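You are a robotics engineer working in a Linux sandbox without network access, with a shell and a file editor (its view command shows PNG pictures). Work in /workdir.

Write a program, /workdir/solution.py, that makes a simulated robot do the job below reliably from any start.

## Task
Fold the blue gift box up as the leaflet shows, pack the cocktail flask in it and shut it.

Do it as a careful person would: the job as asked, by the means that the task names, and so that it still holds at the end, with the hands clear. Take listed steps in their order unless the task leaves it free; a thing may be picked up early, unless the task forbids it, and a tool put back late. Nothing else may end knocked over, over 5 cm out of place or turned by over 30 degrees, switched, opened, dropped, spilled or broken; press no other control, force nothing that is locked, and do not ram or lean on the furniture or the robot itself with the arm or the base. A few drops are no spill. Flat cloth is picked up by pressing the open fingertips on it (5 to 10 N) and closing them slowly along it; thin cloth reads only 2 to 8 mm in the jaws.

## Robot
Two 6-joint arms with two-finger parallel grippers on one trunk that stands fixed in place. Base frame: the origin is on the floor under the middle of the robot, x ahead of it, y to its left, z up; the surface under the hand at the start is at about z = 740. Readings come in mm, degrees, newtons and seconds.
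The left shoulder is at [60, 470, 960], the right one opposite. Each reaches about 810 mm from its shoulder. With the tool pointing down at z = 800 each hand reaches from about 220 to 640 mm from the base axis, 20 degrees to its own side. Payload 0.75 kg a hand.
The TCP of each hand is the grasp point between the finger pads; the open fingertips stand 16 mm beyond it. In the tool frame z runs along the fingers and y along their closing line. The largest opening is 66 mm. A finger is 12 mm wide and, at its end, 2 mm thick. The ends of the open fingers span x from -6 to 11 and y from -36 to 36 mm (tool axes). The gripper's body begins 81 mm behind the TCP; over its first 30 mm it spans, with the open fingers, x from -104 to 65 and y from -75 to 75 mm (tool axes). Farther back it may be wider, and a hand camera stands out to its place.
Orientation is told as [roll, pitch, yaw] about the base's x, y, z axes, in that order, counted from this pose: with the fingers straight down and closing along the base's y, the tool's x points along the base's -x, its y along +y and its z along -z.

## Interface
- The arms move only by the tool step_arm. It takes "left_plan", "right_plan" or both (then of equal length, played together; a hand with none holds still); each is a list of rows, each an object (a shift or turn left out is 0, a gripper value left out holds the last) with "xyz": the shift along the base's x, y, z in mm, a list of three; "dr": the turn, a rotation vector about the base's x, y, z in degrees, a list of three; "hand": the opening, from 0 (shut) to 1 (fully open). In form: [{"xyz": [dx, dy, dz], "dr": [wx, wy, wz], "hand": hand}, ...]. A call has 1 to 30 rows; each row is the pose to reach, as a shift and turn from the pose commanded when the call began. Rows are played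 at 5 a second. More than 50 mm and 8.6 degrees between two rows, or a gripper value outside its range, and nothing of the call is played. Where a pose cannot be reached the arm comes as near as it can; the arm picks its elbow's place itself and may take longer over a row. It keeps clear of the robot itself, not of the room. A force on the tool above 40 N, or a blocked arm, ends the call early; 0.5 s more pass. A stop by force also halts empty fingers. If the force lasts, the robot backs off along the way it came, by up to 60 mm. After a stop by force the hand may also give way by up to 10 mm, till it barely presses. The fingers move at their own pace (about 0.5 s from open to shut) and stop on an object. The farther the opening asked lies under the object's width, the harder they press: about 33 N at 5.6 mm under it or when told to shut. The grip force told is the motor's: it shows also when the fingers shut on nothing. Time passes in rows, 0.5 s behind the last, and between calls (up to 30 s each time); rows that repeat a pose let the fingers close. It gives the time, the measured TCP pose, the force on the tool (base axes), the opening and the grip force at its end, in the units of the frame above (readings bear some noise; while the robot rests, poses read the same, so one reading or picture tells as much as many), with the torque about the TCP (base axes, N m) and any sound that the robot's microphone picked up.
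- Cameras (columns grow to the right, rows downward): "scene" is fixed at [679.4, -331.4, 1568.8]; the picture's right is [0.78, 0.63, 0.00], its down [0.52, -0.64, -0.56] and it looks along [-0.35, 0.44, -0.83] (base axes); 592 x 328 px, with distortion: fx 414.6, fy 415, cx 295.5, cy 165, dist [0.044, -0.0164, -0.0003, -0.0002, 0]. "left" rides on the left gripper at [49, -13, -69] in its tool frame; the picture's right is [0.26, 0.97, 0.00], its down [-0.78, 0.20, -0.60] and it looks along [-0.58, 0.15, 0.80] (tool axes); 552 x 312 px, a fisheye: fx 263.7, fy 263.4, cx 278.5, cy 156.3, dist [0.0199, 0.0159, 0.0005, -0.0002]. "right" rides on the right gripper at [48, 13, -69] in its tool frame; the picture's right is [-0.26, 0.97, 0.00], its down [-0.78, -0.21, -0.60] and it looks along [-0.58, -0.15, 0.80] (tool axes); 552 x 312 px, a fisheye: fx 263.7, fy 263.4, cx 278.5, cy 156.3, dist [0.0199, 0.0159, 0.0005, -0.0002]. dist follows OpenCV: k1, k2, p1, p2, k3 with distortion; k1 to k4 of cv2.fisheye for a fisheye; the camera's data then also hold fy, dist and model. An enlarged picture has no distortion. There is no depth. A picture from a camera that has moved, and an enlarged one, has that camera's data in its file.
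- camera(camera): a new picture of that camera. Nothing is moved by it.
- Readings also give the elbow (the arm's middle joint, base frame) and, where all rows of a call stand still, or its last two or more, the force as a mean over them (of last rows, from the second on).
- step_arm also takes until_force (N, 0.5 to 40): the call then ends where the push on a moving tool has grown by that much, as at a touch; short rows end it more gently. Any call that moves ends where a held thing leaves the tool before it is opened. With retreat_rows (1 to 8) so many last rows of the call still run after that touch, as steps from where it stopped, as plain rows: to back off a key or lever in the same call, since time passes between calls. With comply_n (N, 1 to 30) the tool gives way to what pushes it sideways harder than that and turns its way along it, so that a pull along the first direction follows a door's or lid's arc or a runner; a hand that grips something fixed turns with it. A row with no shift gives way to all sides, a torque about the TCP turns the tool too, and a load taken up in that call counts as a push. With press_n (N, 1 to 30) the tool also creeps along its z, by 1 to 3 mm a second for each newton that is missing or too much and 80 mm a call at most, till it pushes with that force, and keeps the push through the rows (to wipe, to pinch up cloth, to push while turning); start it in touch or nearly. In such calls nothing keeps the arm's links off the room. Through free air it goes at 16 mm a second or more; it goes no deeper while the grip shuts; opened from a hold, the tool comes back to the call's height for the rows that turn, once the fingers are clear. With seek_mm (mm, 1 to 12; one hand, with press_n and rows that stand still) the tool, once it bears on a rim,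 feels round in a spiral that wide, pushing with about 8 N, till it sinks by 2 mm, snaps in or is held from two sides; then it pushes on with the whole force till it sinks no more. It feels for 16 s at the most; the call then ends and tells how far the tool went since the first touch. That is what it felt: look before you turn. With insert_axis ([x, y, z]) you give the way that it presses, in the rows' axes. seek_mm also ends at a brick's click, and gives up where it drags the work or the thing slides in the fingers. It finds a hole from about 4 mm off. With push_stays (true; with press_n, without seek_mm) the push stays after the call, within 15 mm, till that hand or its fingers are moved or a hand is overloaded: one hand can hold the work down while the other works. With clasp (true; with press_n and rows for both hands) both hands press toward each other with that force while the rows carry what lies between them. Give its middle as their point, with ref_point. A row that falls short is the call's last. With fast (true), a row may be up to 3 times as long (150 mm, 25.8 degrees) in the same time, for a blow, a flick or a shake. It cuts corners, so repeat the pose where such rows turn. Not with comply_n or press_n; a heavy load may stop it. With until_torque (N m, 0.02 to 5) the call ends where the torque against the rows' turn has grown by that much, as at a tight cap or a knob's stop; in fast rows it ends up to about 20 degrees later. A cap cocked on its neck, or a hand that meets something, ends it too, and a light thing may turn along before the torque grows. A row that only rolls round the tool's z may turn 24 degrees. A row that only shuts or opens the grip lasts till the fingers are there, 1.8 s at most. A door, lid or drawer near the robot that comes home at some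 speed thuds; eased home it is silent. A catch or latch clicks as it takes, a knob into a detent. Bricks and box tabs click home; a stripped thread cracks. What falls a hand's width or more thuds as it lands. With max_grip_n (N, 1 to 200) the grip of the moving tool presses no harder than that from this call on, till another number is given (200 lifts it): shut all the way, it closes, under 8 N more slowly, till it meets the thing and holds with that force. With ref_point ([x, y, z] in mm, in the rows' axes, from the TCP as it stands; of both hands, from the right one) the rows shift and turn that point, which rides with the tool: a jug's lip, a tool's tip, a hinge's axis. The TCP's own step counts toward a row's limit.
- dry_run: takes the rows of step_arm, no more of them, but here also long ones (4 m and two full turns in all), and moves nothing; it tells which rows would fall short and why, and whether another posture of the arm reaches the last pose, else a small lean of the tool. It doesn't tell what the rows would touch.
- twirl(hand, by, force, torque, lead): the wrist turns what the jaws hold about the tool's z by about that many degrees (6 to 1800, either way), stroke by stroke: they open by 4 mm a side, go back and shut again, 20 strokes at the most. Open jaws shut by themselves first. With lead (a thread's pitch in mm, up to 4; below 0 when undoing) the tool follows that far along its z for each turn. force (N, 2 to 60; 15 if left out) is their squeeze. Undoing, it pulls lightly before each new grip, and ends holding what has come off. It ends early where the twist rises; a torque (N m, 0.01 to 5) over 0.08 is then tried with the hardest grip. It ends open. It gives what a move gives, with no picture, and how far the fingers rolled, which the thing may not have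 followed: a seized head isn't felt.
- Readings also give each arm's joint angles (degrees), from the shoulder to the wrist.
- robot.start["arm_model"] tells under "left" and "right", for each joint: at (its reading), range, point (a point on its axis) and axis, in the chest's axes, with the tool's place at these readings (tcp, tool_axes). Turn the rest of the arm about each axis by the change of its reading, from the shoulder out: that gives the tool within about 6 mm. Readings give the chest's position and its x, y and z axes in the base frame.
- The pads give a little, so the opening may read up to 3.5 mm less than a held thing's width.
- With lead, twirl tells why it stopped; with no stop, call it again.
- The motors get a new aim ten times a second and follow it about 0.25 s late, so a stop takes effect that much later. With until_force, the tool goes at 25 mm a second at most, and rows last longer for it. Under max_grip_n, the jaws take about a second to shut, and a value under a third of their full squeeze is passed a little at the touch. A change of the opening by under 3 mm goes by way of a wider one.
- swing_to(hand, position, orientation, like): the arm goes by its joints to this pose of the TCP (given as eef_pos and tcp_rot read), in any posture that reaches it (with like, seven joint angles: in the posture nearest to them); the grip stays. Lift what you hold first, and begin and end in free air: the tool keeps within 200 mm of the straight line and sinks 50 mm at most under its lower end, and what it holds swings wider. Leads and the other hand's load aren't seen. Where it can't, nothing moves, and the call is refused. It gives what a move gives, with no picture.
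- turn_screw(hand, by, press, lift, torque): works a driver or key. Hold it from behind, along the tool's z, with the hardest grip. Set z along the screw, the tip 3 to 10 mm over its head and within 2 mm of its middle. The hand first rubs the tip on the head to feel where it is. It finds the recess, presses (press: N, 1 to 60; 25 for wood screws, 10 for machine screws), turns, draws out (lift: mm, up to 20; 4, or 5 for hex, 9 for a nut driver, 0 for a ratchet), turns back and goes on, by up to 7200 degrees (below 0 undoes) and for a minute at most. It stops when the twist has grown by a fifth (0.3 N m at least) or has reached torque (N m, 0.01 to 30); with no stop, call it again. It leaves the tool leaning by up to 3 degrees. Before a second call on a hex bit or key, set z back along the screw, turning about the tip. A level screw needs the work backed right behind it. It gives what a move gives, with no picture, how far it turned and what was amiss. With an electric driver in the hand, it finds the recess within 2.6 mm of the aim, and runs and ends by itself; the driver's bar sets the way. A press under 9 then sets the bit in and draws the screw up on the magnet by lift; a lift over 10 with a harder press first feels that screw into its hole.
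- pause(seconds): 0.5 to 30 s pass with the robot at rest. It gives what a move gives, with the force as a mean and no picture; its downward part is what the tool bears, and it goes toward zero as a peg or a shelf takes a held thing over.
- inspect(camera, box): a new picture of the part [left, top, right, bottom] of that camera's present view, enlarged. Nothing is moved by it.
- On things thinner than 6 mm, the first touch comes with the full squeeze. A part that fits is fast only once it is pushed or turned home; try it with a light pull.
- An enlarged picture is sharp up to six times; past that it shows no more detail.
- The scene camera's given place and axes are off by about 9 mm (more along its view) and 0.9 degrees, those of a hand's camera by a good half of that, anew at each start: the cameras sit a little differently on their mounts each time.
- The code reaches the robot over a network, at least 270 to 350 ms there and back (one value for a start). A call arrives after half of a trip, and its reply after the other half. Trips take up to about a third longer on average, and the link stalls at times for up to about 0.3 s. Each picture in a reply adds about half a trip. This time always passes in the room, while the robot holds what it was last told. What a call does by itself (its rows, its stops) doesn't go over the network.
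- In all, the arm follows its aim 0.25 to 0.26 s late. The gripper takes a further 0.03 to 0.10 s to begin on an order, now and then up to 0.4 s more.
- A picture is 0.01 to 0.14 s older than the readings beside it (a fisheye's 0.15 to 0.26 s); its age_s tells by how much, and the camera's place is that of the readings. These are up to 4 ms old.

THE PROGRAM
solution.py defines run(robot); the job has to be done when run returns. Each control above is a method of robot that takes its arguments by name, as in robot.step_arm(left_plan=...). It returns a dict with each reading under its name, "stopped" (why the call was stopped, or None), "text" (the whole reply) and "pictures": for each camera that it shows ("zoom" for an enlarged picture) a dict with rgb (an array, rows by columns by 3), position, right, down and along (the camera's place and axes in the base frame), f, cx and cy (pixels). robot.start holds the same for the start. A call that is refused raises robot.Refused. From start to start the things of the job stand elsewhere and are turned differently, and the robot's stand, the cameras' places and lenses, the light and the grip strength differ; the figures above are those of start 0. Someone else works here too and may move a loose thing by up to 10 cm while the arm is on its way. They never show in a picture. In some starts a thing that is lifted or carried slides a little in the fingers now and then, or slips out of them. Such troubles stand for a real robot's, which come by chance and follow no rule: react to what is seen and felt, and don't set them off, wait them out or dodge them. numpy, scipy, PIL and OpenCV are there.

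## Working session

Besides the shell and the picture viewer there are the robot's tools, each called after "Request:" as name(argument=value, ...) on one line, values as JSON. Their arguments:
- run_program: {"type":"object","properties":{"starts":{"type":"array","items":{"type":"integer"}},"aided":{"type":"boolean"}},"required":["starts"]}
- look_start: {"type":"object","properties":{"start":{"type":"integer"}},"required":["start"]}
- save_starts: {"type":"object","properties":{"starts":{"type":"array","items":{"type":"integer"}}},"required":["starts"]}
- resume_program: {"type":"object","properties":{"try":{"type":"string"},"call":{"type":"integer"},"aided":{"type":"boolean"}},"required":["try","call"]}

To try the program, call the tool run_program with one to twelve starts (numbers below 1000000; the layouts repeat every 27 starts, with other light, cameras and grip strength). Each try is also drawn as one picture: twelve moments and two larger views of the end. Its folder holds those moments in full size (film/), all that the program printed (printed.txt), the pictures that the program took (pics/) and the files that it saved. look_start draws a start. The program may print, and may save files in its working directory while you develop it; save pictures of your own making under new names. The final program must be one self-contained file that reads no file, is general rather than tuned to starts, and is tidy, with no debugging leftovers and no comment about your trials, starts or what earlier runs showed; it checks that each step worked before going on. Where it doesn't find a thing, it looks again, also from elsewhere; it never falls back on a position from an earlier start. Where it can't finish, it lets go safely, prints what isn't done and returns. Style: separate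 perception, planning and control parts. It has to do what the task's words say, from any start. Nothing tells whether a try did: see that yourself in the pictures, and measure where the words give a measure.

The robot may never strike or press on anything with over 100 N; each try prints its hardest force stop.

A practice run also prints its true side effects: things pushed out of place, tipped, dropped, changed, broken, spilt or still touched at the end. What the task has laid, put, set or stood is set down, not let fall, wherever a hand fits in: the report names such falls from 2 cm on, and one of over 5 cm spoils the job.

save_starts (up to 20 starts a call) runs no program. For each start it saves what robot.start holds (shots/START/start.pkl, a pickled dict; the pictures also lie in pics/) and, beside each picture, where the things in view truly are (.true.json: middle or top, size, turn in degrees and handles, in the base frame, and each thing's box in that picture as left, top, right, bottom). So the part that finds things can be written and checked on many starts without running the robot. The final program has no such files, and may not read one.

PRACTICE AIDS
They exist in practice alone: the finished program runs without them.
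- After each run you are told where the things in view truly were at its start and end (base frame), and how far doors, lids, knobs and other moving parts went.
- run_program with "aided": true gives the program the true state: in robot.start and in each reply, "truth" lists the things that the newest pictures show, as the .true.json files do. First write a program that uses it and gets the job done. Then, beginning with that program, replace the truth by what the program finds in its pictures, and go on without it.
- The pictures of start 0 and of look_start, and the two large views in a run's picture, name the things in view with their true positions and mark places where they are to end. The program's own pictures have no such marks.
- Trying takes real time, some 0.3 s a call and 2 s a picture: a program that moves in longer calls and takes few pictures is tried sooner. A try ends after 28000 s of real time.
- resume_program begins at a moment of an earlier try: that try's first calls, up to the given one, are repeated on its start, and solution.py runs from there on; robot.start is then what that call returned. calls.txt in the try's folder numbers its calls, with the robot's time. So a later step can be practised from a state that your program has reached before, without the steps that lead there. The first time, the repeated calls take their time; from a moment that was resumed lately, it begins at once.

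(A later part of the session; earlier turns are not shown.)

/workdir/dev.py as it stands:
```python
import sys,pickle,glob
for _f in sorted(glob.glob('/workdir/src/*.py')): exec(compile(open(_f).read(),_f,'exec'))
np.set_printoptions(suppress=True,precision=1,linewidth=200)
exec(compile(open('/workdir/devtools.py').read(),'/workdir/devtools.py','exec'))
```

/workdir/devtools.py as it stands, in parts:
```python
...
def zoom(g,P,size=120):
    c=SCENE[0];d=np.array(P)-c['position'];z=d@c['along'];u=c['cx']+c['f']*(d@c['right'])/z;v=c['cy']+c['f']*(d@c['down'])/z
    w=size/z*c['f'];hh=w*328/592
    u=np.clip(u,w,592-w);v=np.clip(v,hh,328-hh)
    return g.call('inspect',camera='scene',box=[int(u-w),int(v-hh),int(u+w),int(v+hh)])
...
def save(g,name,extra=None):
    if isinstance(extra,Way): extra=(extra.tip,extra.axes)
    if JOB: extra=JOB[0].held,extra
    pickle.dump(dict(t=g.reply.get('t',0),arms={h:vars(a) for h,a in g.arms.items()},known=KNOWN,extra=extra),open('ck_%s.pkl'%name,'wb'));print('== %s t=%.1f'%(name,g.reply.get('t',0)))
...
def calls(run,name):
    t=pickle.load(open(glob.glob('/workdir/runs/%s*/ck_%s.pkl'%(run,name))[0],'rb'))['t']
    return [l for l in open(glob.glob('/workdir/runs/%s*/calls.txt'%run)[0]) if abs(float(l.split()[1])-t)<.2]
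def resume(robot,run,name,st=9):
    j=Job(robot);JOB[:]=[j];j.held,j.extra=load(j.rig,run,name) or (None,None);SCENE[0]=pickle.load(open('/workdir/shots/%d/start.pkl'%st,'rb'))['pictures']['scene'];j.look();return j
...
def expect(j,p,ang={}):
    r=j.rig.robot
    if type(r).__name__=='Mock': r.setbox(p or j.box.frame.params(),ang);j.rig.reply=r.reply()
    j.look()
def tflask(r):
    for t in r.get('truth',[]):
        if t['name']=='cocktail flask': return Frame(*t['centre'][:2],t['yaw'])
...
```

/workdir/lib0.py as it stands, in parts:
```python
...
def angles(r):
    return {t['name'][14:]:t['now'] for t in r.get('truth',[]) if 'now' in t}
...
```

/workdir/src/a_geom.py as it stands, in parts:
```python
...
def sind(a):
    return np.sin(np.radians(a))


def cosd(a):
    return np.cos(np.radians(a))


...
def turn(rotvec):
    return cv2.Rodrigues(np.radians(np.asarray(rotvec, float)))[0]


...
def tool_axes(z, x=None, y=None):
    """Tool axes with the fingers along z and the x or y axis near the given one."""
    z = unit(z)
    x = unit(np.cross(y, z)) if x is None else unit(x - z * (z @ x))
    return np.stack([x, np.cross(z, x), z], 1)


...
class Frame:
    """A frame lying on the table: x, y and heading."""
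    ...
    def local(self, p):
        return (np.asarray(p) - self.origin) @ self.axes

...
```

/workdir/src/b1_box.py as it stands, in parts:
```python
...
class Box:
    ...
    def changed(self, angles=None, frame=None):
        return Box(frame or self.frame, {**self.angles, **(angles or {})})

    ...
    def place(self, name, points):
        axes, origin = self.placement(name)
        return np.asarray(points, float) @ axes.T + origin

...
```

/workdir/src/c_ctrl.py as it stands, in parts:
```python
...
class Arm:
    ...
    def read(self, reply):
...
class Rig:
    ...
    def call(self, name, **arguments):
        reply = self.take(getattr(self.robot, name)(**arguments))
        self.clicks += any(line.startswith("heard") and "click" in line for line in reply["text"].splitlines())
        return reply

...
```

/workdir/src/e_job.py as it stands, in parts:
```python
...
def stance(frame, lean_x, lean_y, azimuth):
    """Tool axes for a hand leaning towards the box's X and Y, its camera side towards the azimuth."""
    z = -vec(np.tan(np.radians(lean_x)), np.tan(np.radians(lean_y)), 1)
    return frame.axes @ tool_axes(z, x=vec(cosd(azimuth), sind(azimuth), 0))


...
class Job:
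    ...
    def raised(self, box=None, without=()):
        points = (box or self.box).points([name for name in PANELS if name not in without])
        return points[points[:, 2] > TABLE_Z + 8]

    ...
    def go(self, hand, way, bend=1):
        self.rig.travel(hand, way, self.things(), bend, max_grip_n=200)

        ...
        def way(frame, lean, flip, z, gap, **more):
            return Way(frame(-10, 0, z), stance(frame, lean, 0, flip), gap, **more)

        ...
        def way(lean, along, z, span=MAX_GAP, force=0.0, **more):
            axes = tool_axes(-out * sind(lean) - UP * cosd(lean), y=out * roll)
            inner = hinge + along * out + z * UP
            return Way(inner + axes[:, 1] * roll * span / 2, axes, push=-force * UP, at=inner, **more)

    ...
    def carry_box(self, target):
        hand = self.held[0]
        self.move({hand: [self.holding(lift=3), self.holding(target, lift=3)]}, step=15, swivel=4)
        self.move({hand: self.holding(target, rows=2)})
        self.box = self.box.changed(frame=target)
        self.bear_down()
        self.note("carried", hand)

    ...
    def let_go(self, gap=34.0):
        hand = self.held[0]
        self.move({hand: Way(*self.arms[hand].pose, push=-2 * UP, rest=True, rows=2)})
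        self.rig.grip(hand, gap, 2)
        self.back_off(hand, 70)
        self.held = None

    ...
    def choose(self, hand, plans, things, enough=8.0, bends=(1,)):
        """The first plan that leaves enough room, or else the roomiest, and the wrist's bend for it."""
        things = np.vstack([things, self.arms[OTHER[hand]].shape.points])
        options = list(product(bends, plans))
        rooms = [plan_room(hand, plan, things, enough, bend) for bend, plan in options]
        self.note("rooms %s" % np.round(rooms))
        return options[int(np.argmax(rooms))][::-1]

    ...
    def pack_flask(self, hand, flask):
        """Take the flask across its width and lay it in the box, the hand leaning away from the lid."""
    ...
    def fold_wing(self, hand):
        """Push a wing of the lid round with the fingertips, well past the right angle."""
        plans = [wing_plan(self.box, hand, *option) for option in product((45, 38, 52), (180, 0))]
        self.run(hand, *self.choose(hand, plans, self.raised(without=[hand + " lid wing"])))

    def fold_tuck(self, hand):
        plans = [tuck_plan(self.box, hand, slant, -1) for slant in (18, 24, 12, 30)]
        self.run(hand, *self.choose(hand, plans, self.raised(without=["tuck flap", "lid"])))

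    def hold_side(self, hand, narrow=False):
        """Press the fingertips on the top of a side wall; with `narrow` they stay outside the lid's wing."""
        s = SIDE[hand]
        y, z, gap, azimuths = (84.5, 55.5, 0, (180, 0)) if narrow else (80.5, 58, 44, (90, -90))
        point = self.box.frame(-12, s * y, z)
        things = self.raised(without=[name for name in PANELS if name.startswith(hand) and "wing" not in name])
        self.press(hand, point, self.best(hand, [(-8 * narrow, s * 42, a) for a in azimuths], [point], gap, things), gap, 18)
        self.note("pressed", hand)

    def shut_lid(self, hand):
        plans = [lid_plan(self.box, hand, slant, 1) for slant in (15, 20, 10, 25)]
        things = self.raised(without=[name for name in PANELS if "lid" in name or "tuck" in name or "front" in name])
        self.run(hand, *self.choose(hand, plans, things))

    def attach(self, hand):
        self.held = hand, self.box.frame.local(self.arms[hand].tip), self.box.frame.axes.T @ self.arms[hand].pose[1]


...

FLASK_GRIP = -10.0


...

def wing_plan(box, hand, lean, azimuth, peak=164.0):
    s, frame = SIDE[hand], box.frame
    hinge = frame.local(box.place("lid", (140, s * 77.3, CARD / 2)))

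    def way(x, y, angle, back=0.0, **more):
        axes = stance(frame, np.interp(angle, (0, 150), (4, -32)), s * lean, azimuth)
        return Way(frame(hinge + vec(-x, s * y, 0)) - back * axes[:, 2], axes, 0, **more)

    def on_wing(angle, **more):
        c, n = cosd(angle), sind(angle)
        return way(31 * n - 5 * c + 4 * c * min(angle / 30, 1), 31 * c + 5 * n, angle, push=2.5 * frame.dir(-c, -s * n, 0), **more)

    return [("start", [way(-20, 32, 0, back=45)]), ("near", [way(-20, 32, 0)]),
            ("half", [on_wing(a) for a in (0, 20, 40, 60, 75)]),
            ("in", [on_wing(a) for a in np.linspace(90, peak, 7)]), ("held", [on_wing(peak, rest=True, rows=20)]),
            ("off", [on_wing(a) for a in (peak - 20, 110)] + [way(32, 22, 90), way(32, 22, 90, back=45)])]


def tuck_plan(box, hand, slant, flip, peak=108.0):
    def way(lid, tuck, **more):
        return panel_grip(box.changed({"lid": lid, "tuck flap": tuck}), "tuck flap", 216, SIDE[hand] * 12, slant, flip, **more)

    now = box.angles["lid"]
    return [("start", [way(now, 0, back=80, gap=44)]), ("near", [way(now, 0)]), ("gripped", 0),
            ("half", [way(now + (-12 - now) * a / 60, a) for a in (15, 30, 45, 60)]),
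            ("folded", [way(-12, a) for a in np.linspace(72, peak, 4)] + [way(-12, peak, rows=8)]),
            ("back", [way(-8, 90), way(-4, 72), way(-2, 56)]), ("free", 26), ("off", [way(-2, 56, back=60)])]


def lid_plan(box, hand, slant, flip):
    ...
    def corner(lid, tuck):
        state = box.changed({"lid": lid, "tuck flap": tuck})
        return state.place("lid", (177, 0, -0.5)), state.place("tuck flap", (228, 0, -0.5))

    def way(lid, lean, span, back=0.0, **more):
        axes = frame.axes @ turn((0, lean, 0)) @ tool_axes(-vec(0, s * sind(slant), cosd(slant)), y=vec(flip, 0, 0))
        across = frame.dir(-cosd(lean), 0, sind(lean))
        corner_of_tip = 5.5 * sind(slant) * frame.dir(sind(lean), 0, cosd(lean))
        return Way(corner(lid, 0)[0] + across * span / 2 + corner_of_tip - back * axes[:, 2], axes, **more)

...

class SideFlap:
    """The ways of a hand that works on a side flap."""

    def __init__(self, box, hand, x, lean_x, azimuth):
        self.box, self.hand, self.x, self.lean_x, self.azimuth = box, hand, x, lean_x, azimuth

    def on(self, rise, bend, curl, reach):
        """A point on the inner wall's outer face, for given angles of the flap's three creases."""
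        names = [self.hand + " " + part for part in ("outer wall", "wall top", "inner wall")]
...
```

```bash
cd /workdir && cut -c1-170 runs/063_start9/printed.txt | head -70
```

```text
stance (0, 42, 90) [10. 10.]  bw=86 fw=84 lbe=89 lfe=89 liw=99 low=90 lwt=80 rbe=89 rfe=89 riw=96 row=89 rwt=84 box 410 54 741 h5 t0 
pressed [-12.1  80.4  58.1] e[-0.8  1.8 -0.9] 0.7 F[ 3. -2. 20.] g44.2 box 410 54 745 h5 t2 
flask [-99. -99.  -5. -99. -99. -99.  12. -99.]  
near [ 174.8 -176.6   28.7] e[-1.4 -0.6 -1.3] 0.4 F[-1. -1.  4.] g66.1 box 410 54 746 h5 t3 
down [ 174.7 -176.1    7.7] e[-1.3  0.3 -0.3] 0.3 F[-11.  -7.   5.] g66.1 
gripped [ 176.1 -174.9    8.3] e[0.4 1.9 0.3] 0.8 F[-2. -1.  4.] g51.5 
up [ 174.3 -176.3   81.4] e[-1.4  0.7 -8.6] 0.8 F[ 1.  0. -8.] g51.5 
near [-9.8 10.2 69.5] e[-0.3 -1.2 -2.5] 0.7 F[-7. -9.  2.] g51.5 bw=89 box 409 53 744 h5 t2 
in [-0.6 13.8 32.8] e[-1.8  1.3 -1.2] 0.5 F[ -9. -10.   2.] g51.5 bw=88 l=-4 box 411 53 742 h6 t0 
down [ 2.8 13.  16.8] e[-0.2  0.4 -0.2] 0.5 F[-10.  -8.   4.] g51.5 bw=83 fw=83 box 411 53 741 h6 t0 
free [ 6.2 14.3 17.7] e[1.2 0.9 0.7] 0.1 F[-6. -7.  5.] g59.4 fw=82 low=89 l=-8 box 409 52 741 h5 t0 
out [-31.8  18.4 109.6] e[ 2.9  2.  -0.4] 0.5 F[ 8. 10. -3.] g59.4 l=-2 rfe=90 box 410 50 741 h7 t0 
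== packed t=508.0
[6.1 1.3 0. ]
rooms [  3. -99.   3. -99.   2. -99.]  
near [  82.4 -108.4   86. ] e[-1.4  0.9 -3.1] 1.1 F[-12.  -6.   2.] g0.0 
half [ 84.1 -84.7  91.5] e[-2.1  4.9  2.4] 0.8 F[ 9.  6. -4.] g0.0 lfe=90 low=90 l=4 rlw=5 box 368 54 741 h0 t0 
in [117.8 -51.4  92.4] e[10.6 -5.8  3.3] 1.5 F[-5. -5.  5.] g0.0 fw=83 llw=-2 l=2 box 363 54 741 h-1 t0 
held [117.2 -50.4  93. ] e[10.4 -4.5  3.9] 1.6 F[ 1.  1. -1.] g0.0 lfe=89 box 363 54 742 h-1 t0 
off [ 106.4 -119.8  120.6] e[2.  1.  0.4] 0.7 F[ 8.  7. -5.] g0.0 box 355 54 741 h-6 t0 
== wingr t=527.1
stance (0, -42, 90) [10. 10.]  
pressed [-10.8 -82.3  56.6] e[ 1.1 -2.5 -2.4] 1.1 F[ 1.  1. 13.] g44.0 rfe=89 box 355 53 743 h-6 t1 
== swap t=537.1
rooms [  4.   4.   2. -99.   3.   3.]  riw=94 rwt=85 
near [ 82.5 107.9  88.8] e[ 0.6 -1.1 -0.7] 0.4 F[-7.  3.  3.] g0.0 box 355 53 741 h-6 t0 
half [35.5 91.1 90.6] e[0.5 1.2 1.1] 0.3 F[ 8. -2.  0.] g0.0 llw=60 l=3 rbe=90 rfe=90 riw=93 row=90 rwt=86 box 354 53 742 h-5 t1 
in [45.8 69.4 89.3] e[ 7.  11.6 -0.1] 1.7 F[-6.  6.  2.] g0.0 llw=112 l=-2 rfe=91 riw=91 rwt=88 box 362 47 742 h-11 t0 
held [44.2 70.  90.1] e[ 7.3 11.1  0.7] 1.6 F[ 3.  0. -2.] g0.0 llw=110 riw=90 rwt=89 box 363 46 742 h-12 t1 
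off [ -3.6 136.2 120.1] e[ 0.6  0.1 -0.4] 0.3 F[ 6. -2. -5.] g0.0 bw=84 fw=84 llw=62 rfe=90 rwt=90 box 363 46 741 h-12 t0 
== wingl t=560.9
rooms [  6. -99.   3. -99.]  
near [ 67.1  11.3 164.4] e[-0.6 -0.7 -0.8] 0.2 F[-1.  1.  2.] g43.7 riw=89 
gripped [ 67.9  10.8 163.4] e[-0.  -1.  -1.8] 0.2 F[ 3. -0.  6.] g2.0 l=2 
half [ 74.2  11.8 157.5] e[-3.2 -1.   0.2] 0.5 F[ 5. -5. -3.] g2.2 l=-7 tf=52 box 364 46 742 h-12 t0 
folded [ 70.3  10.8 148.1] e[-2.2 -1.9  1.2] 0.3 F[-5.  4.  4.] g2.0 l=-8 tf=103 box 364 46 741 h-13 t0 
back [ 56.2  10.7 158.8] e[-3.1 -1.9 -1.3] 1.1 F[ 2. -4. -0.] g2.0 l=2 tf=53 
free [ 57.7  12.1 160.6] e[-1.4 -0.3  0.5] 0.5 F[ 1. -1. -3.] g25.8 tf=52 box 364 46 741 h-12 t0 
off [ 15.6  32.  199.4] e[-1.   1.3  1.1] 0.5 F[ 6. -6. -5.] g25.8 
== tuck t=590.1
stance (-8, -42, 180) [-99. -99.]  rbe=89 rfe=89 row=89 box 364 46 741 h-13 t0 
Traceback (most recent call last):
  File "solution.py", line 11, in run
    j.back_off(R,20);j.hold_side(R,True);j.look();save(g,'narrow')
                     ~~~~~~~~~~~^^^^^^^^
  File "/workdir/src/e_job.py", line 324, in hold_side
    self.press(hand, point, self.best(hand, [(-8 * narrow, s * 42, a) for a in azimuths], [point], gap, things), gap, 18)
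    ~~~~~~~~~~^^^^^^^^^^^^^^^^^^^^^^^^^^^^^^^^^^^^^^^^^^^^^^^^^^^^^^^^^^^^^^^^^^^^^^^^^^^^^^^^^^^^^^^^^^^^^^^^^^^^^^^^^^^
  File "/workdir/src/e_job.py", line 57, in press
    self.go(hand, Way(point + 10 * UP - 60 * axes[:, 2], axes, gap))
    ~~~~~~~^^^^^^^^^^^^^^^^^^^^^^^^^^^^^^^^^^^^^^^^^^^^^^^^^^^^^^^^^
  File "/workdir/src/e_job.py", line 46, in go
    self.rig.travel(hand, way, self.things(), bend, max_grip_n=200)
    ~~~~~~~~~~~~~~~^^^^^^^^^^^^^^^^^^^^^^^^^^^^^^^^^^^^^^^^^^^^^^^^
  File "/workdir/src/c_ctrl.py", line 220, in travel
    raise Trouble("no free way for the %s arm to %s" % (hand, np.round(way.tip)))
<run_path>.Trouble: no free way for the right arm to [320. -72. 850.]
```

```bash
cd /workdir
python - <<'E'
s=open('src/e_job.py').read()
a=s.index('    def hold_side(');b=s.index('    def shut_lid(')
s=s[:a]+'''    def take_side(self, hand, target):
        """Grip a finished side wall from above and put the box in its place."""
        things = self.raised(without=[name for name in PANELS if name.startswith(hand) and "wing" not in name])
        plans = [side_grip_plan(self.box, hand, *option) for option in product((-25, -31, -19), (180, 0))]
        self.run(hand, *self.choose(hand, plans, things))
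        self.attach(hand)
        self.carry_box(target)

'''+s[b:]
s=s.replace('''FLASK_GRIP = -10.0
''','''def side_grip_plan(box, hand, lean, azimuth):
    tip, axes = box.frame(-12, SIDE[hand] * 85, 29), stance(box.frame, lean, 0, azimuth)
    return [("start", [Way(tip - 65 * axes[:, 2], axes, 30)]), ("near", [Way(tip, axes, 30)]), ("gripped", 0)]


FLASK_GRIP = -10.0
''')
a=s.index('    def way(lid, lean, span, back');b=s.index('class SideFlap')
s=s[:a]+'''    def way(lid, tuck, lean, span, finger, back=0.0, **more):
        """The upper (0) or the lower (1) fingertip touches."""
        axes = frame.axes @ turn((0, lean, 0)) @ tool_axes(-vec(0, s * sind(slant), cosd(slant)), y=vec(flip, 0, 0))
        across = frame.dir(-cosd(lean), 0, sind(lean)) * (0.5 - finger)
        corner_of_tip = 5.5 * sind(slant) * frame.dir(sind(lean), 0, cosd(lean))
        return Way(corner(lid, tuck)[finger] + across * span + corner_of_tip - back * axes[:, 2], axes, **more)

    def squeezed(lid, tuck, **more):
        upper, lower = (frame.local(p) for p in corner(lid, tuck))
        return way(lid, tuck, np.degrees(np.arctan2(lower[2] - upper[2], upper[0] - lower[0])), span(tuck), 0, **more)

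    def span(tuck):
        return np.linalg.norm(np.subtract(*corner(0, tuck)))

    now, rest, down = box.angles["lid"], box.angles["tuck flap"], frame.dir(0, 0, -2)
    return [("start", [way(now, rest, 8, 58, 1, back=50, gap=58)]), ("near", [way(now, rest, 8, 58, 1, back=8)]),
            ("leaning", [way(a, b, 8, 58, 1, push=down) for a, b in ((now, rest + 6), (12, 66), (24, 68))]),
            ("leaning", [way(a, b, 6, 58, 1, push=down) for a, b in ((33, 70), (40, 72))]),
            ("touch", [squeezed(42, 74, gap=span(74), push=down, rows=3)]),
            ("squeeze", [squeezed(46, 95, gap=span(95), push=down, rows=2)]),
            ("squeeze", [squeezed(52, 118, gap=span(118), push=down, rows=3)]),
            ("entering", [squeezed(a, 118, push=down) for a in (58, 63)]),
            ("entered", [squeezed(a, 118, push=down) for a in (67, 71)]),
            ("loose", [way(71, 0, -24, 44, 0, gap=44, push=down, rows=2)]),
            ("shut", [way(a, 0, lean, 44, 0, push=force * down, rows=2) for a, lean, force in ((74, -5, 1), (82, 8, 2), (90, 12, 5))]),
            ("held", [way(90, 0, 12, 44, 0, push=5 * down, rest=True, rows=28)]),
            ("off", [way(86, 0, 12, 44, 0, rows=3), way(86, 0, 12, 44, 0, back=70)])]


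'''+s[b:]
s=s.replace('azimuth, peak=164.0','azimuth, peak=160.0')
open('src/e_job.py','w').write(s)
E
cat > solution.py <<'E'
exec(open('/workdir/dev.py').read())
def locked(h): return {h+' outer wall':90,h+' wall top':85,h+' inner wall':95,h+' front ear':90,h+' back ear':90,'back wall':87,'front wall':87}
def run(robot):
    j=resume(robot,'062','left');g=j.rig;P=(410,55,5)
    expect(j,P,{**locked(L),**locked(R)})
    j.go(L,Way(j.box.frame(-40,190,130),stance(j.box.frame,-20,15,180)))
    j.pack_flask(R,Frame(594,-107,-146));j.go(R,Way(j.box.frame(40,-190,160),stance(j.box.frame,0,-35,180)));j.look();save(g,'packed');print(tflask(g.reply) and j.box.frame.local(tflask(g.reply).origin))
    j.take_side(L,Frame(*P));j.look()
    j.fold_wing(R);expect(j,None,{'right lid wing':88});save(g,'wingr')
    j.let_go(30);j.go(L,Way(j.box.frame(40,190,160),stance(j.box.frame,0,35,180)));j.look();j.take_side(R,Frame(*P));j.look();save(g,'swap')
    j.fold_wing(L);expect(j,None,{'left lid wing':88});save(g,'wingl')
    j.let_go(30);j.go(R,Way(j.box.frame(-20,-240,130),stance(j.box.frame,0,-30,180)));j.look()
    j.fold_tuck(L);expect(j,None,{'tuck flap':56});save(g,'tuck')
    j.shut_lid(L);g.call('pause',seconds=10);j.note('end');zoom(g,j.box.frame(0,0,40),150)
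E
python mock.py 9 2>&1 | grep -E "^(rooms|flask|stance|side|take |ear|MOCK|==|Trace|.*Error|.*Trouble|  File)" | cut -c1-150
```

```text
flask [-99. -99.   5. -99. -99. -99.  12. -99.]  bw=87 fw=87 lbe=90 lfe=90 liw=95 low=90 lwt=85 rbe=90 rfe=90 riw=95 row=90 rwt=85 box 410 55 741 h5 t
== packed t=29.9
rooms [  8.   2.   4. -17.   2.   8.]  
rooms [  4. -99.   1. -99.   5. -99.]  
== wingr t=59.5
rooms [ 8.  5.  4. -2.  2. -5.]  rlw=88 
== swap t=81.7
rooms [  5.   5. -99. -99.   5.   5.]  
== wingl t=97.1
rooms [8. 8. 8. 1.]  llw=88 
== tuck t=127.3
rooms [  8.   8. -99.   5.]  tf=56 
MOCK done: 73 calls 168 s
```

Request:
resume_program(try="062_start9", call=200, aided=true)

```text
start 9: the program ran to its end; ended at 651 s after 69 calls; force stops 0; side effects: none; picture: runs/064_start9/film.png
truly, at the start (base frame, mm): blue gift box middle [314.0, 98.0, 741.0], turned -86.0 degrees; cocktail flask middle [482.0, -138.0, 752.0], turned -127.0 degrees; blue gift box inside top [318.0, 98.0, 743.0], turned -86.0 degrees; blue gift box right inner wall middle [324.0, -73.0, 741.0], turned to 0.0 degrees (shut 90.0, open 0.0); blue gift box right wall top middle [322.0, -45.0, 741.0], turned to -0.0 degrees (shut 90.0, open 0.0); blue gift box right outer wall middle [321.0, -16.0, 741.0], turned to -0.0 degrees (shut 90.0, open 0.0); blue gift box left outer wall middle [307.0, 212.0, 741.0], turned to -0.0 degrees (shut 90.0, open 0.0); blue gift box right back ear middle [396.0, -5.0, 741.0], turned to 0.0 degrees (shut 90.0, open 0.0); blue gift box back wall middle [391.0, 102.0, 741.0], turned to -0.0 degrees (shut 90.0, open 0.0); blue gift box left back ear middle [382.0, 209.0, 741.0], turned to 0.0 degrees (shut 90.0, open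 0.0); blue gift box left wall top middle [305.0, 240.0, 741.0], turned to -0.0 degrees (shut 90.0, open 0.0); blue gift box front wall middle [237.0, 93.0, 741.0], turned to 0.0 degrees (shut 90.0, open 0.0); blue gift box left front ear middle [231.0, 200.0, 741.0], turned to -0.0 degrees (shut 90.0, open 0.0); blue gift box right front ear middle [245.0, -14.0, 741.0], turned to -0.0 degrees (shut 90.0, open 0.0); blue gift box left inner wall middle [303.0, 268.0, 741.0], turned to 0.0 degrees (shut 90.0, open 0.0); blue gift box lid middle [466.0, 107.0, 741.0], turned to -0.0 degrees (shut 90.0, open 0.0)
truly, at the end (base frame, mm): blue gift box middle [427.0, 61.0, 741.0], turned -85.0 degrees; cocktail flask middle [433.0, 61.0, 754.0], turned -85.0 degrees; blue gift box inside top [431.0, 62.0, 743.0], turned -85.0 degrees; blue gift box tuck flap middle [392.0, 58.0, 878.0], turned to -7.1 degrees (shut 90.0, open 0.0); blue gift box lid middle [441.0, 63.0, 827.0], turned to 44.9 degrees (shut 90.0, open 0.0); blue gift box left lid wing middle [421.0, 139.0, 814.0], turned to 88.0 degrees (shut 90.0, open 0.0); blue gift box left wall top middle [419.0, 146.0, 793.0], turned to 82.6 degrees (shut 90.0, open 0.0); blue gift box front wall middle [374.0, 56.0, 767.0], turned to 85.0 degrees (shut 90.0, open 0.0); blue gift box right lid wing middle [450.0, -32.0, 829.0], turned to -4.1 degrees (shut 90.0, open 0.0); blue gift box left front ear middle [388.0, 143.0, 767.0], turned to 89.4 degrees (shut 90.0, open 0.0); blue gift box left inner wall middle [420.0, 143.0, 769.0], turned to 96.5 degrees (shut 90.0, open 0.0); blue gift box right wall top middle [435.0, -23.0, 792.0], turned to 95.0 degrees (shut 90.0, open 0.0); blue gift box left outer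 wall middle [419.0, 150.0, 767.0], turned to 89.5 degrees (shut 90.0, open 0.0); blue gift box back wall middle [478.0, 66.0, 767.0], turned to 91.5 degrees (shut 90.0, open 0.0); blue gift box right front ear middle [404.0, -26.0, 767.0], turned to 89.4 degrees (shut 90.0, open 0.0); blue gift box right inner wall middle [435.0, -20.0, 767.0], turned to 84.2 degrees (shut 90.0, open 0.0)
truly, parts that move: blue gift box right inner wall turns from 90 (shut) to 0 (open) degrees: 0 at the start, 0 to 96.5 on the way, 84.2 at the end; blue gift box right wall top turns from 90 (shut) to 0 (open) degrees: -0 at the start, -0 to 95.5 on the way, 95 at the end; blue gift box right outer wall turns from 90 (shut) to 0 (open) degrees: -0 at the start, -0 to 90.2 on the way, 89.4 at the end; blue gift box left outer wall turns from 90 (shut) to 0 (open) degrees: -0 at the start, -0 to 90.4 on the way, 89.5 at the end; blue gift box right back ear turns from 90 (shut) to 0 (open) degrees: 0 at the start, 0 to 89.6 on the way, 89.4 at the end; blue gift box back wall turns from 90 (shut) to 0 (open) degrees: -0 at the start, -0 to 91.5 on the way, 91.5 at the end; blue gift box left back ear turns from 90 (shut) to 0 (open) degrees: 0 at the start, 0 to 89.8 on the way, 89.4 at the end; blue gift box left wall top turns from 90 (shut) to 0 (open) degrees: -0 at the start, -0 to 83.9 on the way, 82.6 at the end
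4] 0.6 F[-5.  8.  5.] g0.0 llw=154 l=-4 riw=95 box 409 51 741 h5 t0 
held [40.8 52.5 91.6] e[4.5 1.6 1.6] 0.7 F[-0. -1. -0.] g0.0 llw=152 l=-3 box 409 51 742 h5 t0 
off [  6.4 131.  120.8] e[ 0.4 -0.1 -0.2] 0.3 F[ 6. -4. -5.] g0.0 bw=89 llw=88 box 409 51 741 h5 t0 
== wingl t=572.6
rooms [8. 8. 8. 3.]  rwt=84 l=0 
near [ 57.2  11.7 169.4] e[ 0.9 -0.3  3.5] 0.6 F[ 1. -0.  3.] g43.7 rbe=89 
gripped [ 56.6  11.9 167.2] e[ 0.4 -0.1  1.3] 0.3 F[-4.  5.  1.] g2.0 low=89 
half [ 33.   12.3 161.7] e[-3.2 -2.3  2.7] 0.8 F[-1. -1.  5.] g2.2 l=7 tf=38 box 438 51 741 h5 t0 
folded [ 26.1  12.  149.6] e[-2.9 -1.4  1.4] 0.5 F[-2.  4.  5.] g2.0 l=8 tf=87 box 441 52 741 h6 t0 
back [ 33.8  11.3 160.7] e[2.8 1.3 0.4] 0.5 F[ 1. -1. -0.] g2.0 low=90 l=5 tf=49 box 425 54 742 h6 t0 
free [ 33.1  10.6 161.7] e[2.  0.1 1.4] 0.2 F[ 1. -3. -5.] g25.8 tf=46 l=0 box 425 53 741 h6 t0 
off [-13.3  30.6 194.4] e[ 0.5  0.2 -0.3] 0.6 F[ 4. -8. -4.] g25.8 
== tuck t=607.8
rooms [  4.   8. -99.   6.]  
near [ 62.4   1.4 176.7] e[-1.4 -1.2  0.1] 0.1 F[ 0. -1.  4.] g58.0 row=89 
leaning [ 17.7   2.4 142. ] e[ 2.3  2.6 -1. ] 0.4 F[10. -9.  3.] g57.7 bw=92 l=23 riw=94 rlw=37 rwt=85 tf=66 
leaning [ -7.4   1.6 120.8] e[0.2 1.8 0.2] 0.4 F[ 8. -8.  2.] g58.0 l=28 riw=88 rlw=35 rwt=91 tf=86 box 425 54 741 h7 t0 
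touch [ -5.2   0.6 118.3] e[0. 0. 0.] 0.0 F[ 7. -8.  3.] g46.8 fw=84 l=29 riw=87 rlw=34 rwt=92 tf=94 box 421 53 741 h7 t0 stopped in row 3 (left hand): the held thing left the tool; the commanded pose is now the measured one
squeeze [-10.9  -0.7 121.9] e[ 3.1 -0.6 15. ] 2.1 F[ 6. -8.  4.] g37.5 l=31 riw=86 rlw=32 rwt=93 
squeeze [-11.5  -1.7 114.1] e[ 2.5 -1.4 17.4] 2.0 F[ 2. -5.  2.] g30.2 fw=85 l=35 riw=84 rlw=26 rwt=95 tf=113 box 419 53 741 h7 t0 
entering [-18.4  -1.8  97.5] e[ 3.  -1.5 15.2] 2.7 F[ 1. -1.  9.] g44.0 l=41 rlw=16 tf=109 box 420 53 741 h7 t0 
entered [-19.7  -2.   91.5] e[ 5.  -1.8 20.4] 2.8 F[-0.  2. 14.] g42.3 l=45 rlw=12 rwt=96 tf=114 
loose [-19.2  -0.5  96. ] e[12.7 -0.3 23.8] 3.9 F[2. 1. 2.] g47.9 l=41 rlw=14 rwt=95 tf=60 box 418 53 741 h7 t0 
shut [-49.8  -3.   69.1] e[0. 0. 0.] 0.0 F[ 6. -7. -1.] g44.5 l=81 rlw=-21 tf=-54 box 428 56 741 h6 t0 stopped in row 9 (left hand): the held thing left the tool; the commanded pose is now the measured one
held [-51.5  -3.8  72.4] e[-4.7 -2.2 10.6] 2.8 F[-4.  1.  5.] g44.5 l=80 rlw=-20 tf=-51 box 428 55 741 h6 t0 
off [-31.3  11.3 144.3] e[ 1.8 -4.  13. ] 1.5 F[ 1. -2. -6.] g43.7 l=45 rlw=-4 tf=-7 box 427 61 741 h5 t0 
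end
```

```bash
cd /workdir && cut -c1-170 runs/064_start9/printed.txt | head -70
```

```text
flask [-99. -99.   5. -99. -99. -99.  12. -99.]  bw=86 fw=84 lbe=89 lfe=89 liw=99 low=90 lwt=80 rbe=89 rfe=89 riw=96 row=89 rwt=84 box 410 54 741 h5 t0 
near [ 177.4 -170.7   30. ] e[-0.5  1.1 -0. ] 0.4 F[3. 2. 4.] g66.1 
down [ 176.4 -170.5    7.6] e[-1.5  1.4 -0.4] 0.3 F[-13.  -7.   5.] g66.1 
gripped [ 177.3 -169.7    7.8] e[-0.6  2.2 -0.2] 0.4 F[-8. -6.  5.] g51.5 
up [ 175.1 -169.5   81.6] e[-2.8  2.3 -8.4] 1.0 F[ 1. -1. -7.] g51.5 
near [-10.8   9.1  70.7] e[-1.2 -0.6 -1.3] 0.8 F[-8. -9.  1.] g51.5 box 409 54 741 h5 t0 
in [ 1.6  9.5 32.1] e[ 0.2 -0.2 -1.9] 0.1 F[ -9. -10.   2.] g51.5 box 409 54 743 h5 t2 
down [ 3.2 10.  18.8] e[-0.3  0.9  1.8] 0.4 F[-10.  -9.   4.] g51.5 bw=83 l=-4 box 410 55 741 h5 t0 
free [ 6.3 10.4 19.4] e[1.1 0.9 2.4] 0.3 F[-6. -6.  4.] g58.8 fw=83 box 407 54 743 h5 t2 
out [-32.7  13.6 110. ] e[ 1.   2.3 -0. ] 0.4 F[ 8. 11. -3.] g58.8 low=89 box 409 53 741 h6 t0 
== packed t=507.0
[ 6.2 -1.5  0. ]
rooms [  8.   1.   3. -20.   8.   8.]  
near [-10.8  86.1  28. ] e[ 1.2  1.  -1. ] 0.3 F[-3.  5.  4.] g30.5 
gripped [-10.6  84.1  27.8] e[ 1.5  0.5 -1.2] 0.3 F[-3.  6.  4.] g8.4 liw=100 low=90 box 409 54 741 h6 t0 
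carried [-10.1  84.4  27.8] e[-0.1  1.   0. ] 0.9 F[ 1.  0. 22.] g8.4 box 409 57 742 h5 t0 
rooms [  5. -99.   2. -99.   4. -99.]  
near [  81.8 -109.2   87.8] e[-1.8  0.2 -1.3] 0.4 F[-11.  -4.   3.] g0.0 
half [ 48.4 -95.5  92.5] e[ 9.9 -5.6  3.4] 1.2 F[12.  3. -4.] g0.0 lbe=90 liw=99 lwt=82 rfe=90 rlw=33 row=90 
in [ 69.2 -76.1  94.6] e[ 21.7 -19.5   5.4] 2.7 F[ -7. -10.   7.] g0.0 lfe=90 liw=98 lwt=83 rlw=69 box 414 60 744 h8 t2 
held [ 68.5 -76.   95.5] e[ 21.8 -18.4   6.4] 2.8 F[ 1. -5. -0.] g0.0 liw=97 box 415 61 744 h9 t2 
off [  42.4 -123.6  122.3] e[1.2 2.  2.1] 0.6 F[ 8.  6. -6.] g0.0 bw=92 lwt=84 rlw=38 box 400 54 741 h1 t0 
== wingr t=532.8
rooms [  2.   5.   3. -13. -11.   1.]  lbe=89 lwt=83 box 403 54 741 h2 t0 
near [-14.4 -89.   27.9] e[-2.3 -4.1 -1.1] 1.4 F[-4. -8.  3.] g30.0 liw=96 
gripped [-14.1 -84.8  27.8] e[-1.4 -2.7 -1.2] 1.2 F[-6. -9.  3.] g8.4 bw=91 rbe=90 box 403 52 742 h3 t0 
carried [-13.7 -85.   27.6] e[-0.9 -0.3 -0.1] 1.1 F[ 0. -3. 20.] g8.4 box 409 52 741 h6 t0 
== swap t=556.6
rooms [  5.   5. -99. -99.   2.   2.]  
near [ 70.5 108.7  92.5] e[ 1.  -0.8  2.6] 0.3 F[-4.  4.  4.] g0.0 rfe=89 rwt=85 
half [20.4 88.9 91.6] e[-0.7 -1.5  1.6] 0.5 F[ 7. -3. -1.] g0.0 lfe=89 llw=73 box 408 52 742 h6 t0 
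in [41.3 52.1 91.4] e[4.  1.5 1.4] 0.6 F[-5.  8.  5.] g0.0 llw=154 l=-4 riw=95 box 409 51 741 h5 t0 
held [40.8 52.5 91.6] e[4.5 1.6 1.6] 0.7 F[-0. -1. -0.] g0.0 llw=152 l=-3 box 409 51 742 h5 t0 
off [  6.4 131.  120.8] e[ 0.4 -0.1 -0.2] 0.3 F[ 6. -4. -5.] g0.0 bw=89 llw=88 box 409 51 741 h5 t0 
== wingl t=572.6
rooms [8. 8. 8. 3.]  rwt=84 l=0 
near [ 57.2  11.7 169.4] e[ 0.9 -0.3  3.5] 0.6 F[ 1. -0.  3.] g43.7 rbe=89 
gripped [ 56.6  11.9 167.2] e[ 0.4 -0.1  1.3] 0.3 F[-4.  5.  1.] g2.0 low=89 
half [ 33.   12.3 161.7] e[-3.2 -2.3  2.7] 0.8 F[-1. -1.  5.] g2.2 l=7 tf=38 box 438 51 741 h5 t0 
folded [ 26.1  12.  149.6] e[-2.9 -1.4  1.4] 0.5 F[-2.  4.  5.] g2.0 l=8 tf=87 box 441 52 741 h6 t0 
back [ 33.8  11.3 160.7] e[2.8 1.3 0.4] 0.5 F[ 1. -1. -0.] g2.0 low=90 l=5 tf=49 box 425 54 742 h6 t0 
free [ 33.1  10.6 161.7] e[2.  0.1 1.4] 0.2 F[ 1. -3. -5.] g25.8 tf=46 l=0 box 425 53 741 h6 t0 
off [-13.3  30.6 194.4] e[ 0.5  0.2 -0.3] 0.6 F[ 4. -8. -4.] g25.8 
== tuck t=607.8
rooms [  4.   8. -99.   6.]  
near [ 62.4   1.4 176.7] e[-1.4 -1.2  0.1] 0.1 F[ 0. -1.  4.] g58.0 row=89 
leaning [ 17.7   2.4 142. ] e[ 2.3  2.6 -1. ] 0.4 F[10. -9.  3.] g57.7 bw=92 l=23 riw=94 rlw=37 rwt=85 tf=66 
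leaning [ -7.4   1.6 120.8] e[0.2 1.8 0.2] 0.4 F[ 8. -8.  2.] g58.0 l=28 riw=88 rlw=35 rwt=91 tf=86 box 425 54 741 h7 t0 
touch [ -5.2   0.6 118.3] e[0. 0. 0.] 0.0 F[ 7. -8.  3.] g46.8 fw=84 l=29 riw=87 rlw=34 rwt=92 tf=94 box 421 53 741 h7 t0 stopped in row 3 (left hand): the held thing lef
squeeze [-10.9  -0.7 121.9] e[ 3.1 -0.6 15. ] 2.1 F[ 6. -8.  4.] g37.5 l=31 riw=86 rlw=32 rwt=93 
squeeze [-11.5  -1.7 114.1] e[ 2.5 -1.4 17.4] 2.0 F[ 2. -5.  2.] g30.2 fw=85 l=35 riw=84 rlw=26 rwt=95 tf=113 box 419 53 741 h7 t0 
entering [-18.4  -1.8  97.5] e[ 3.  -1.5 15.2] 2.7 F[ 1. -1.  9.] g44.0 l=41 rlw=16 tf=109 box 420 53 741 h7 t0 
entered [-19.7  -2.   91.5] e[ 5.  -1.8 20.4] 2.8 F[-0.  2. 14.] g42.3 l=45 rlw=12 rwt=96 tf=114 
loose [-19.2  -0.5  96. ] e[12.7 -0.3 23.8] 3.9 F[2. 1. 2.] g47.9 l=41 rlw=14 rwt=95 tf=60 box 418 53 741 h7 t0 
shut [-49.8  -3.   69.1] e[0. 0. 0.] 0.0 F[ 6. -7. -1.] g44.5 l=81 rlw=-21 tf=-54 box 428 56 741 h6 t0 stopped in row 9 (left hand): the held thing left the tool; the com
held [-51.5  -3.8  72.4] e[-4.7 -2.2 10.6] 2.8 F[-4.  1.  5.] g44.5 l=80 rlw=-20 tf=-51 box 428 55 741 h6 t0 
off [-31.3  11.3 144.3] e[ 1.8 -4.  13. ] 1.5 F[ 1. -2. -6.] g43.7 l=45 rlw=-4 tf=-7 box 427 61 741 h5 t0 
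end  
```

```bash
cd /workdir
python - <<'E'
s=open('src/e_job.py').read()
s=s.replace('''    hinge = frame.local(box.place("lid", (140, s * 77.3, CARD / 2)))
''','''    hinge, now = (frame.local(b.place("lid", (140, s * 77.3, CARD / 2))) for b in (box.changed({"back wall": 90.5, "lid": 0}), box))
    behind = min(hinge[0] - now[0], 0) - 20
''').replace('''[way(-20, 32, 0, back=45)]), ("near", [way(-20, 32, 0)])''','''[way(behind, 32, 0, back=45)]), ("near", [way(behind, 32, 0)])''')
s=s.replace('''    now = box.angles["lid"]
    return [("start", [way(now, 0, back=80, gap=44)]), ("near", [way(now, 0)]), ("gripped", 0),
            ("half", [way(now + (-12 - now) * a / 60, a) for a in (15, 30, 45, 60)]),
            ("folded", [way(-12, a) for a in np.linspace(72, peak, 4)] + [way(-12, peak, rows=8)]),
            ("back", [way(-8, 90), way(-4, 72), way(-2, 56)]), ("free", 26), ("off", [way(-2, 56, back=60)])]''','''    now, down = box.angles["lid"], -9 * UP
    return [("start", [way(now, 0, back=80, gap=44)]), ("near", [way(now, 0)]), ("gripped", 0),
            ("half", [way(now, 0, push=down, rows=2)] + [way(now + (-8 - now) * a / 60, a, push=down) for a in (15, 30, 45, 60)]),
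            ("folded", [way(-8, a, push=down) for a in np.linspace(72, peak, 4)] + [way(-8, peak, push=down, rows=8)]),
            ("back", [way(-6, 90, push=down), way(-4, 72, push=down / 2), way(-2, 56)]), ("free", 26),
            ("off", [way(-2, 56, back=60)])]''')
a=s.index('    return [("start", [way(now, rest, 8, 58');b=s.index('class SideFlap')
s=s[:a]+'''    plan = [("start", [way(now, rest, 8, 52, 1, back=50, gap=52)]), ("near", [way(now, rest, 8, 52, 1, back=8)]),
            ("leaning", [way(a, b, 8, 52, 1, push=down) for a, b in ((now, rest + 6), (12, 66), (24, 68))]),
            ("leaning", [way(33, 70, 8, 52, 1, push=down), squeezed(40, 72, push=down)])]
    for lid, tuck in ((44, 86), (48, 102), (52, 120)):
        plan += [("squeeze", span(tuck)), ("follow", [squeezed(lid, tuck, push=down, rows=2)])]
    return plan + [
        ("entering", [squeezed(a, 120, push=down) for a in (58, 63)]),
        ("entered", [squeezed(a, 120, push=down) for a in (67, 71)]),
        ("loose", [way(72, 0, -20, 56, 0, gap=56, push=down, rows=2)]),
        ("shut", [way(a, 0, lean, 56, 0, push=force * down, rows=2) for a, lean, force in ((75, -3, 1), (82, 8, 2), (90, 12, 5))]),
        ("held", [way(90, 0, 12, 56, 0, push=5 * down, rest=True, rows=28)]),
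        ("off", [way(86, 0, 12, 56, 0, rows=3), way(86, 0, 12, 56, 0, back=70)])]


'''+s[b:]
open('src/e_job.py','w').write(s)
s=open('solution.py').read()
a=s.index("    j.go(L,Way(j.box.frame(-40");b=s.index("    j.take_side(L")
s=s[:a]+s[b:]
s=s.replace("'062','left'","'064','packed'")
open('solution.py','w').write(s)
E
python mock.py 9 2>&1 | grep -E "^(rooms|flask|stance|side|take |ear|MOCK|==|Trace|.*Error|.*Trouble|  File)" | cut -c1-150; python -c "
exec(open('dev.py').read());print(calls('064','packed'))"
```

```text
rooms [  8.   2.   4. -17.   2.   8.]  bw=87 fw=87 lbe=90 lfe=90 liw=95 low=90 lwt=85 rbe=90 rfe=90 riw=95 row=90 rwt=85 box 410 55 741 h5 t0 
rooms [  4. -99.   0. -99.   8. -99.]  
== wingr t=29.6
rooms [ 8.  5.  4. -2.  2. -5.]  rlw=88 
== swap t=51.8
rooms [  6.   6. -99. -99.   8.   8.]  
== wingl t=67.4
rooms [8. 8. 8. 3.]  llw=88 
== tuck t=98.4
rooms [  8.   8. -99.   6.]  tf=56 
MOCK done: 63 calls 143 s
['213 507.0 s step_arm\n']
```

Request:
resume_program(try="064_start9", call=213, aided=true)

```text
start 9: the program ran to its end; ended at 651 s after 58 calls; force stops 0; side effects: none; picture: runs/065_start9/film.png
truly, at the start (base frame, mm): blue gift box middle [314.0, 98.0, 741.0], turned -86.0 degrees; cocktail flask middle [482.0, -138.0, 752.0], turned -127.0 degrees; blue gift box inside top [318.0, 98.0, 743.0], turned -86.0 degrees; blue gift box right inner wall middle [324.0, -73.0, 741.0], turned to 0.0 degrees (shut 90.0, open 0.0); blue gift box right wall top middle [322.0, -45.0, 741.0], turned to -0.0 degrees (shut 90.0, open 0.0); blue gift box right outer wall middle [321.0, -16.0, 741.0], turned to -0.0 degrees (shut 90.0, open 0.0); blue gift box left outer wall middle [307.0, 212.0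, 741.0], turned to -0.0 degrees (shut 90.0, open 0.0); blue gift box right back ear middle [396.0, -5.0, 741.0], turned to 0.0 degrees (shut 90.0, open 0.0); blue gift box back wall middle [391.0, 102.0, 741.0], turned to -0.0 degrees (shut 90.0, open 0.0); blue gift box left back ear middle [382.0, 209.0, 741.0], turned to 0.0 degrees (shut 90.0, open 0.0); blue gift box left wall top middle [305.0, 240.0, 741.0], turned to -0.0 degrees (shut 90.0, open 0.0); blue gift box front wall middle [237.0, 93.0, 741.0], turned to 0.0 degrees (shut 90.0, open 0.0); blue gift box left front ear middle [231.0, 200.0, 741.0], turned to -0.0 degrees (shut 90.0, open 0.0); blue gift box right front ear middle [245.0, -14.0, 741.0], turned to -0.0 degrees (shut 90.0, open 0.0); blue gift box left inner wall middle [303.0, 268.0, 741.0], turned to 0.0 degrees (shut 90.0, open 0.0); blue gift box lid middle [466.0, 107.0, 741.0], turned to -0.0 degrees (shut 90.0, open 0.0)
truly, at the end (base frame, mm): blue gift box middle [419.0, 56.0, 741.0], turned -85.0 degrees; cocktail flask middle [426.0, 55.0, 754.0], turned -85.0 degrees; blue gift box inside top [423.0, 57.0, 743.0], turned -85.0 degrees; blue gift box tuck flap middle [379.0, 52.0, 874.0], turned to 8.3 degrees (shut 90.0, open 0.0); blue gift box lid middle [433.0, 58.0, 827.0], turned to 45.1 degrees (shut 90.0, open 0.0); blue gift box left lid wing middle [425.0, 152.0, 830.0], turned to -9.3 degrees (shut 90.0, open 0.0); blue gift box left wall top middle [411.0, 141.0, 792.0], turned to 91.8 degrees (shut 90.0, open 0.0); blue gift box front wall middle [365.0, 51.0, 767.0], turned to 84.1 degrees (shut 90.0, open 0.0); blue gift box left front ear middle [379.0, 138.0, 768.0], turned to 89.4 degrees (shut 90.0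, open 0.0); blue gift box right lid wing middle [443.0, -37.0, 830.0], turned to -9.1 degrees (shut 90.0, open 0.0); blue gift box left inner wall middle [411.0, 137.0, 768.0], turned to 87.4 degrees (shut 90.0, open 0.0); blue gift box left outer wall middle [410.0, 144.0, 767.0], turned to 89.4 degrees (shut 90.0, open 0.0); blue gift box right wall top middle [427.0, -29.0, 792.0], turned to 92.0 degrees (shut 90.0, open 0.0); blue gift box back wall middle [469.0, 61.0, 767.0], turned to 91.5 degrees (shut 90.0, open 0.0); blue gift box right front ear middle [395.0, -32.0, 768.0], turned to 89.4 degrees (shut 90.0, open 0.0); blue gift box right inner wall middle [427.0, -25.0, 768.0], turned to 87.2 degrees (shut 90.0, open 0.0)
truly, parts that move: blue gift box right inner wall turns from 90 (shut) to 0 (open) degrees: 0 at the start, 0 to 96.4 on the way, 87.2 at the end; blue gift box right wall top turns from 90 (shut) to 0 (open) degrees: -0 at the start, -0 to 92 on the way, 92 at the end; blue gift box right outer wall turns from 90 (shut) to 0 (open) degrees: -0 at the start, -0 to 89.5 on the way, 89.4 at the end; blue gift box left outer wall turns from 90 (shut) to 0 (open) degrees: -0 at the start, -0 to 89.6 on the way, 89.4 at the end; blue gift box right back ear turns from 90 (shut) to 0 (open) degrees: 0 at the start, 0 to 89.4 on the way, 89.4 at the end; blue gift box back wall turns from 90 (shut) to 0 (open) degrees: -0 at the start, -0 to 91.5 on the way, 91.5 at the end; blue gift box left back ear turns from 90 (shut) to 0 (open) degrees: 0 at the start, 0 to 89.5 on the way, 89.4 at the end; blue gift box left wall top turns from 90 (shut) to 0 (open) degrees: -0 at the start, -0 to 91.8 on the way, 91.8 at the end

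gripped [ 65.5  12.7 164.7] e[-0.6  0.7 -0.6] 0.4 F[ 2. -2.  4.] g2.0 l=2 
half [ 66.3  13.1 157.9] e[ 0.9  1.7 -0.6] 0.6 F[ 1. -2. 14.] g2.0 tf=55 box 410 52 746 h5 t6 
folded [ 64.5  12.7 147. ] e[ 4.1  1.2 -0.8] 0.7 F[-1.  2. 14.] g2.0 tf=106 box 410 52 748 h5 t7 
back [ 60.6  12.8 158.9] e[-0.1  0.6 -1.2] 0.8 F[ 0. -2. -5.] g2.0 tf=56 box 409 52 742 h5 t0 
free [ 60.6  12.2 159.9] e[-0.  -0.5 -0.3] 0.7 F[ 1. -2. -5.] g25.8 box 409 52 741 h5 t0 
off [ 17.2  29.9 198.4] e[-0.8 -0.8  0.1] 1.0 F[ 5. -9. -4.] g25.8 
== tuck t=599.8
rooms [-99.   8. -99.   6.]  
near [ 76.7   0.9 177.4] e[-1.5 -1.8  2. ] 0.4 F[1. 0. 4.] g51.8 
leaning [ 27.2   2.3 148.2] e[ 1.   2.2 -0.7] 0.4 F[ 11. -10.   2.] g51.8 bw=92 lbe=90 low=90 lwt=80 l=13 tf=76 
leaning [ -0.4   1.5 123.6] e[ 2.7  1.2 -0.5] 0.6 F[-8.  8.  2.] g52.1 l=28 tf=81 
squeeze [ -1.6   0.5 123.8] e[ 2.4  0.2 -0.2] 0.2 F[ 1. -1.  5.] g38.9 lbe=89 l=29 tf=88 box 410 52 741 h5 t0 
follow [-10.   -0.1 115.9] e[-2.1 -0.4 -0.9] 0.2 F[  6. -10.   1.] g44.0 llw=-2 lwt=81 l=34 tf=90 
squeeze [-10.4  -1.  118.5] e[-2.7 -1.3  1.7] 0.5 F[ 5. -6.  3.] g35.6 llw=-3 lwt=82 l=35 rlw=0 
follow [-13.6  -1.4 111.1] e[-3.8 -1.6  1.6] 0.4 F[ 5. -7.  2.] g35.6 liw=97 llw=-4 l=38 rfe=90 tf=101 
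squeeze [-14.4  -1.4 111.4] e[-3.2 -1.4  1.9] 0.5 F[ 4. -8.  2.] g29.1 liw=96 low=89 lwt=83 l=40 riw=95 tf=104 box 411 52 741 h4 t0 
follow [-18.8  -1.2 105.5] e[-5.  -1.4  2.7] 0.7 F[ 3. -8.  3.] g29.4 liw=95 llw=-6 lwt=84 l=44 riw=94 rlw=-3 rwt=85 tf=108 box 413 52 741 h4 t0 
entering [-29.   -1.1  89. ] e[-5.8 -1.4 -0.2] 0.8 F[-2.  0.  8.] g29.7 liw=92 llw=-11 lwt=88 l=57 rfe=89 riw=91 rlw=-10 rwt=88 tf=105 box 414 52 741 h4 t0 
entered [-37.2  -0.7  75.7] e[0. 0. 0.] 0.0 F[-1.  1.  1.] g29.7 fw=84 liw=89 llw=-15 lwt=90 l=67 riw=89 rlw=-15 rwt=90 tf=97 box 418 52 741 h4 t0 stopped in row 2 (left hand): the held thing left the tool; the commanded pose is now the measured one
loose [-39.5  -1.8  87.9] e[ 4.3 -2.1 11.3] 1.7 F[-2.  5.  2.] g56.8 llw=-6 l=54 rlw=-5 tf=57 box 416 53 741 h5 t0 
shut [-57.5  -3.3  70.2] e[0. 0. 0.] 0.0 F[ 4. -3.  0.] g56.3 liw=88 llw=-24 lwt=92 l=82 riw=87 rlw=-24 rwt=92 tf=-5 box 419 56 741 h6 t0 stopped in row 9 (left hand): the held thing left the tool; the commanded pose is now the measured one
held [-55.9  -3.1  75.2] e[-2.1 -1.1  5.5] 2.2 F[ 0. -3.  4.] g56.3 liw=87 llw=-22 l=78 rlw=-22 box 419 56 741 h5 t0 
off [-37.2  18.1 148.1] e[ 1.7 -3.4  8.8] 1.6 F[ 2. -2. -6.] g56.3 llw=-9 l=45 rlw=-9 tf=8 
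end
```

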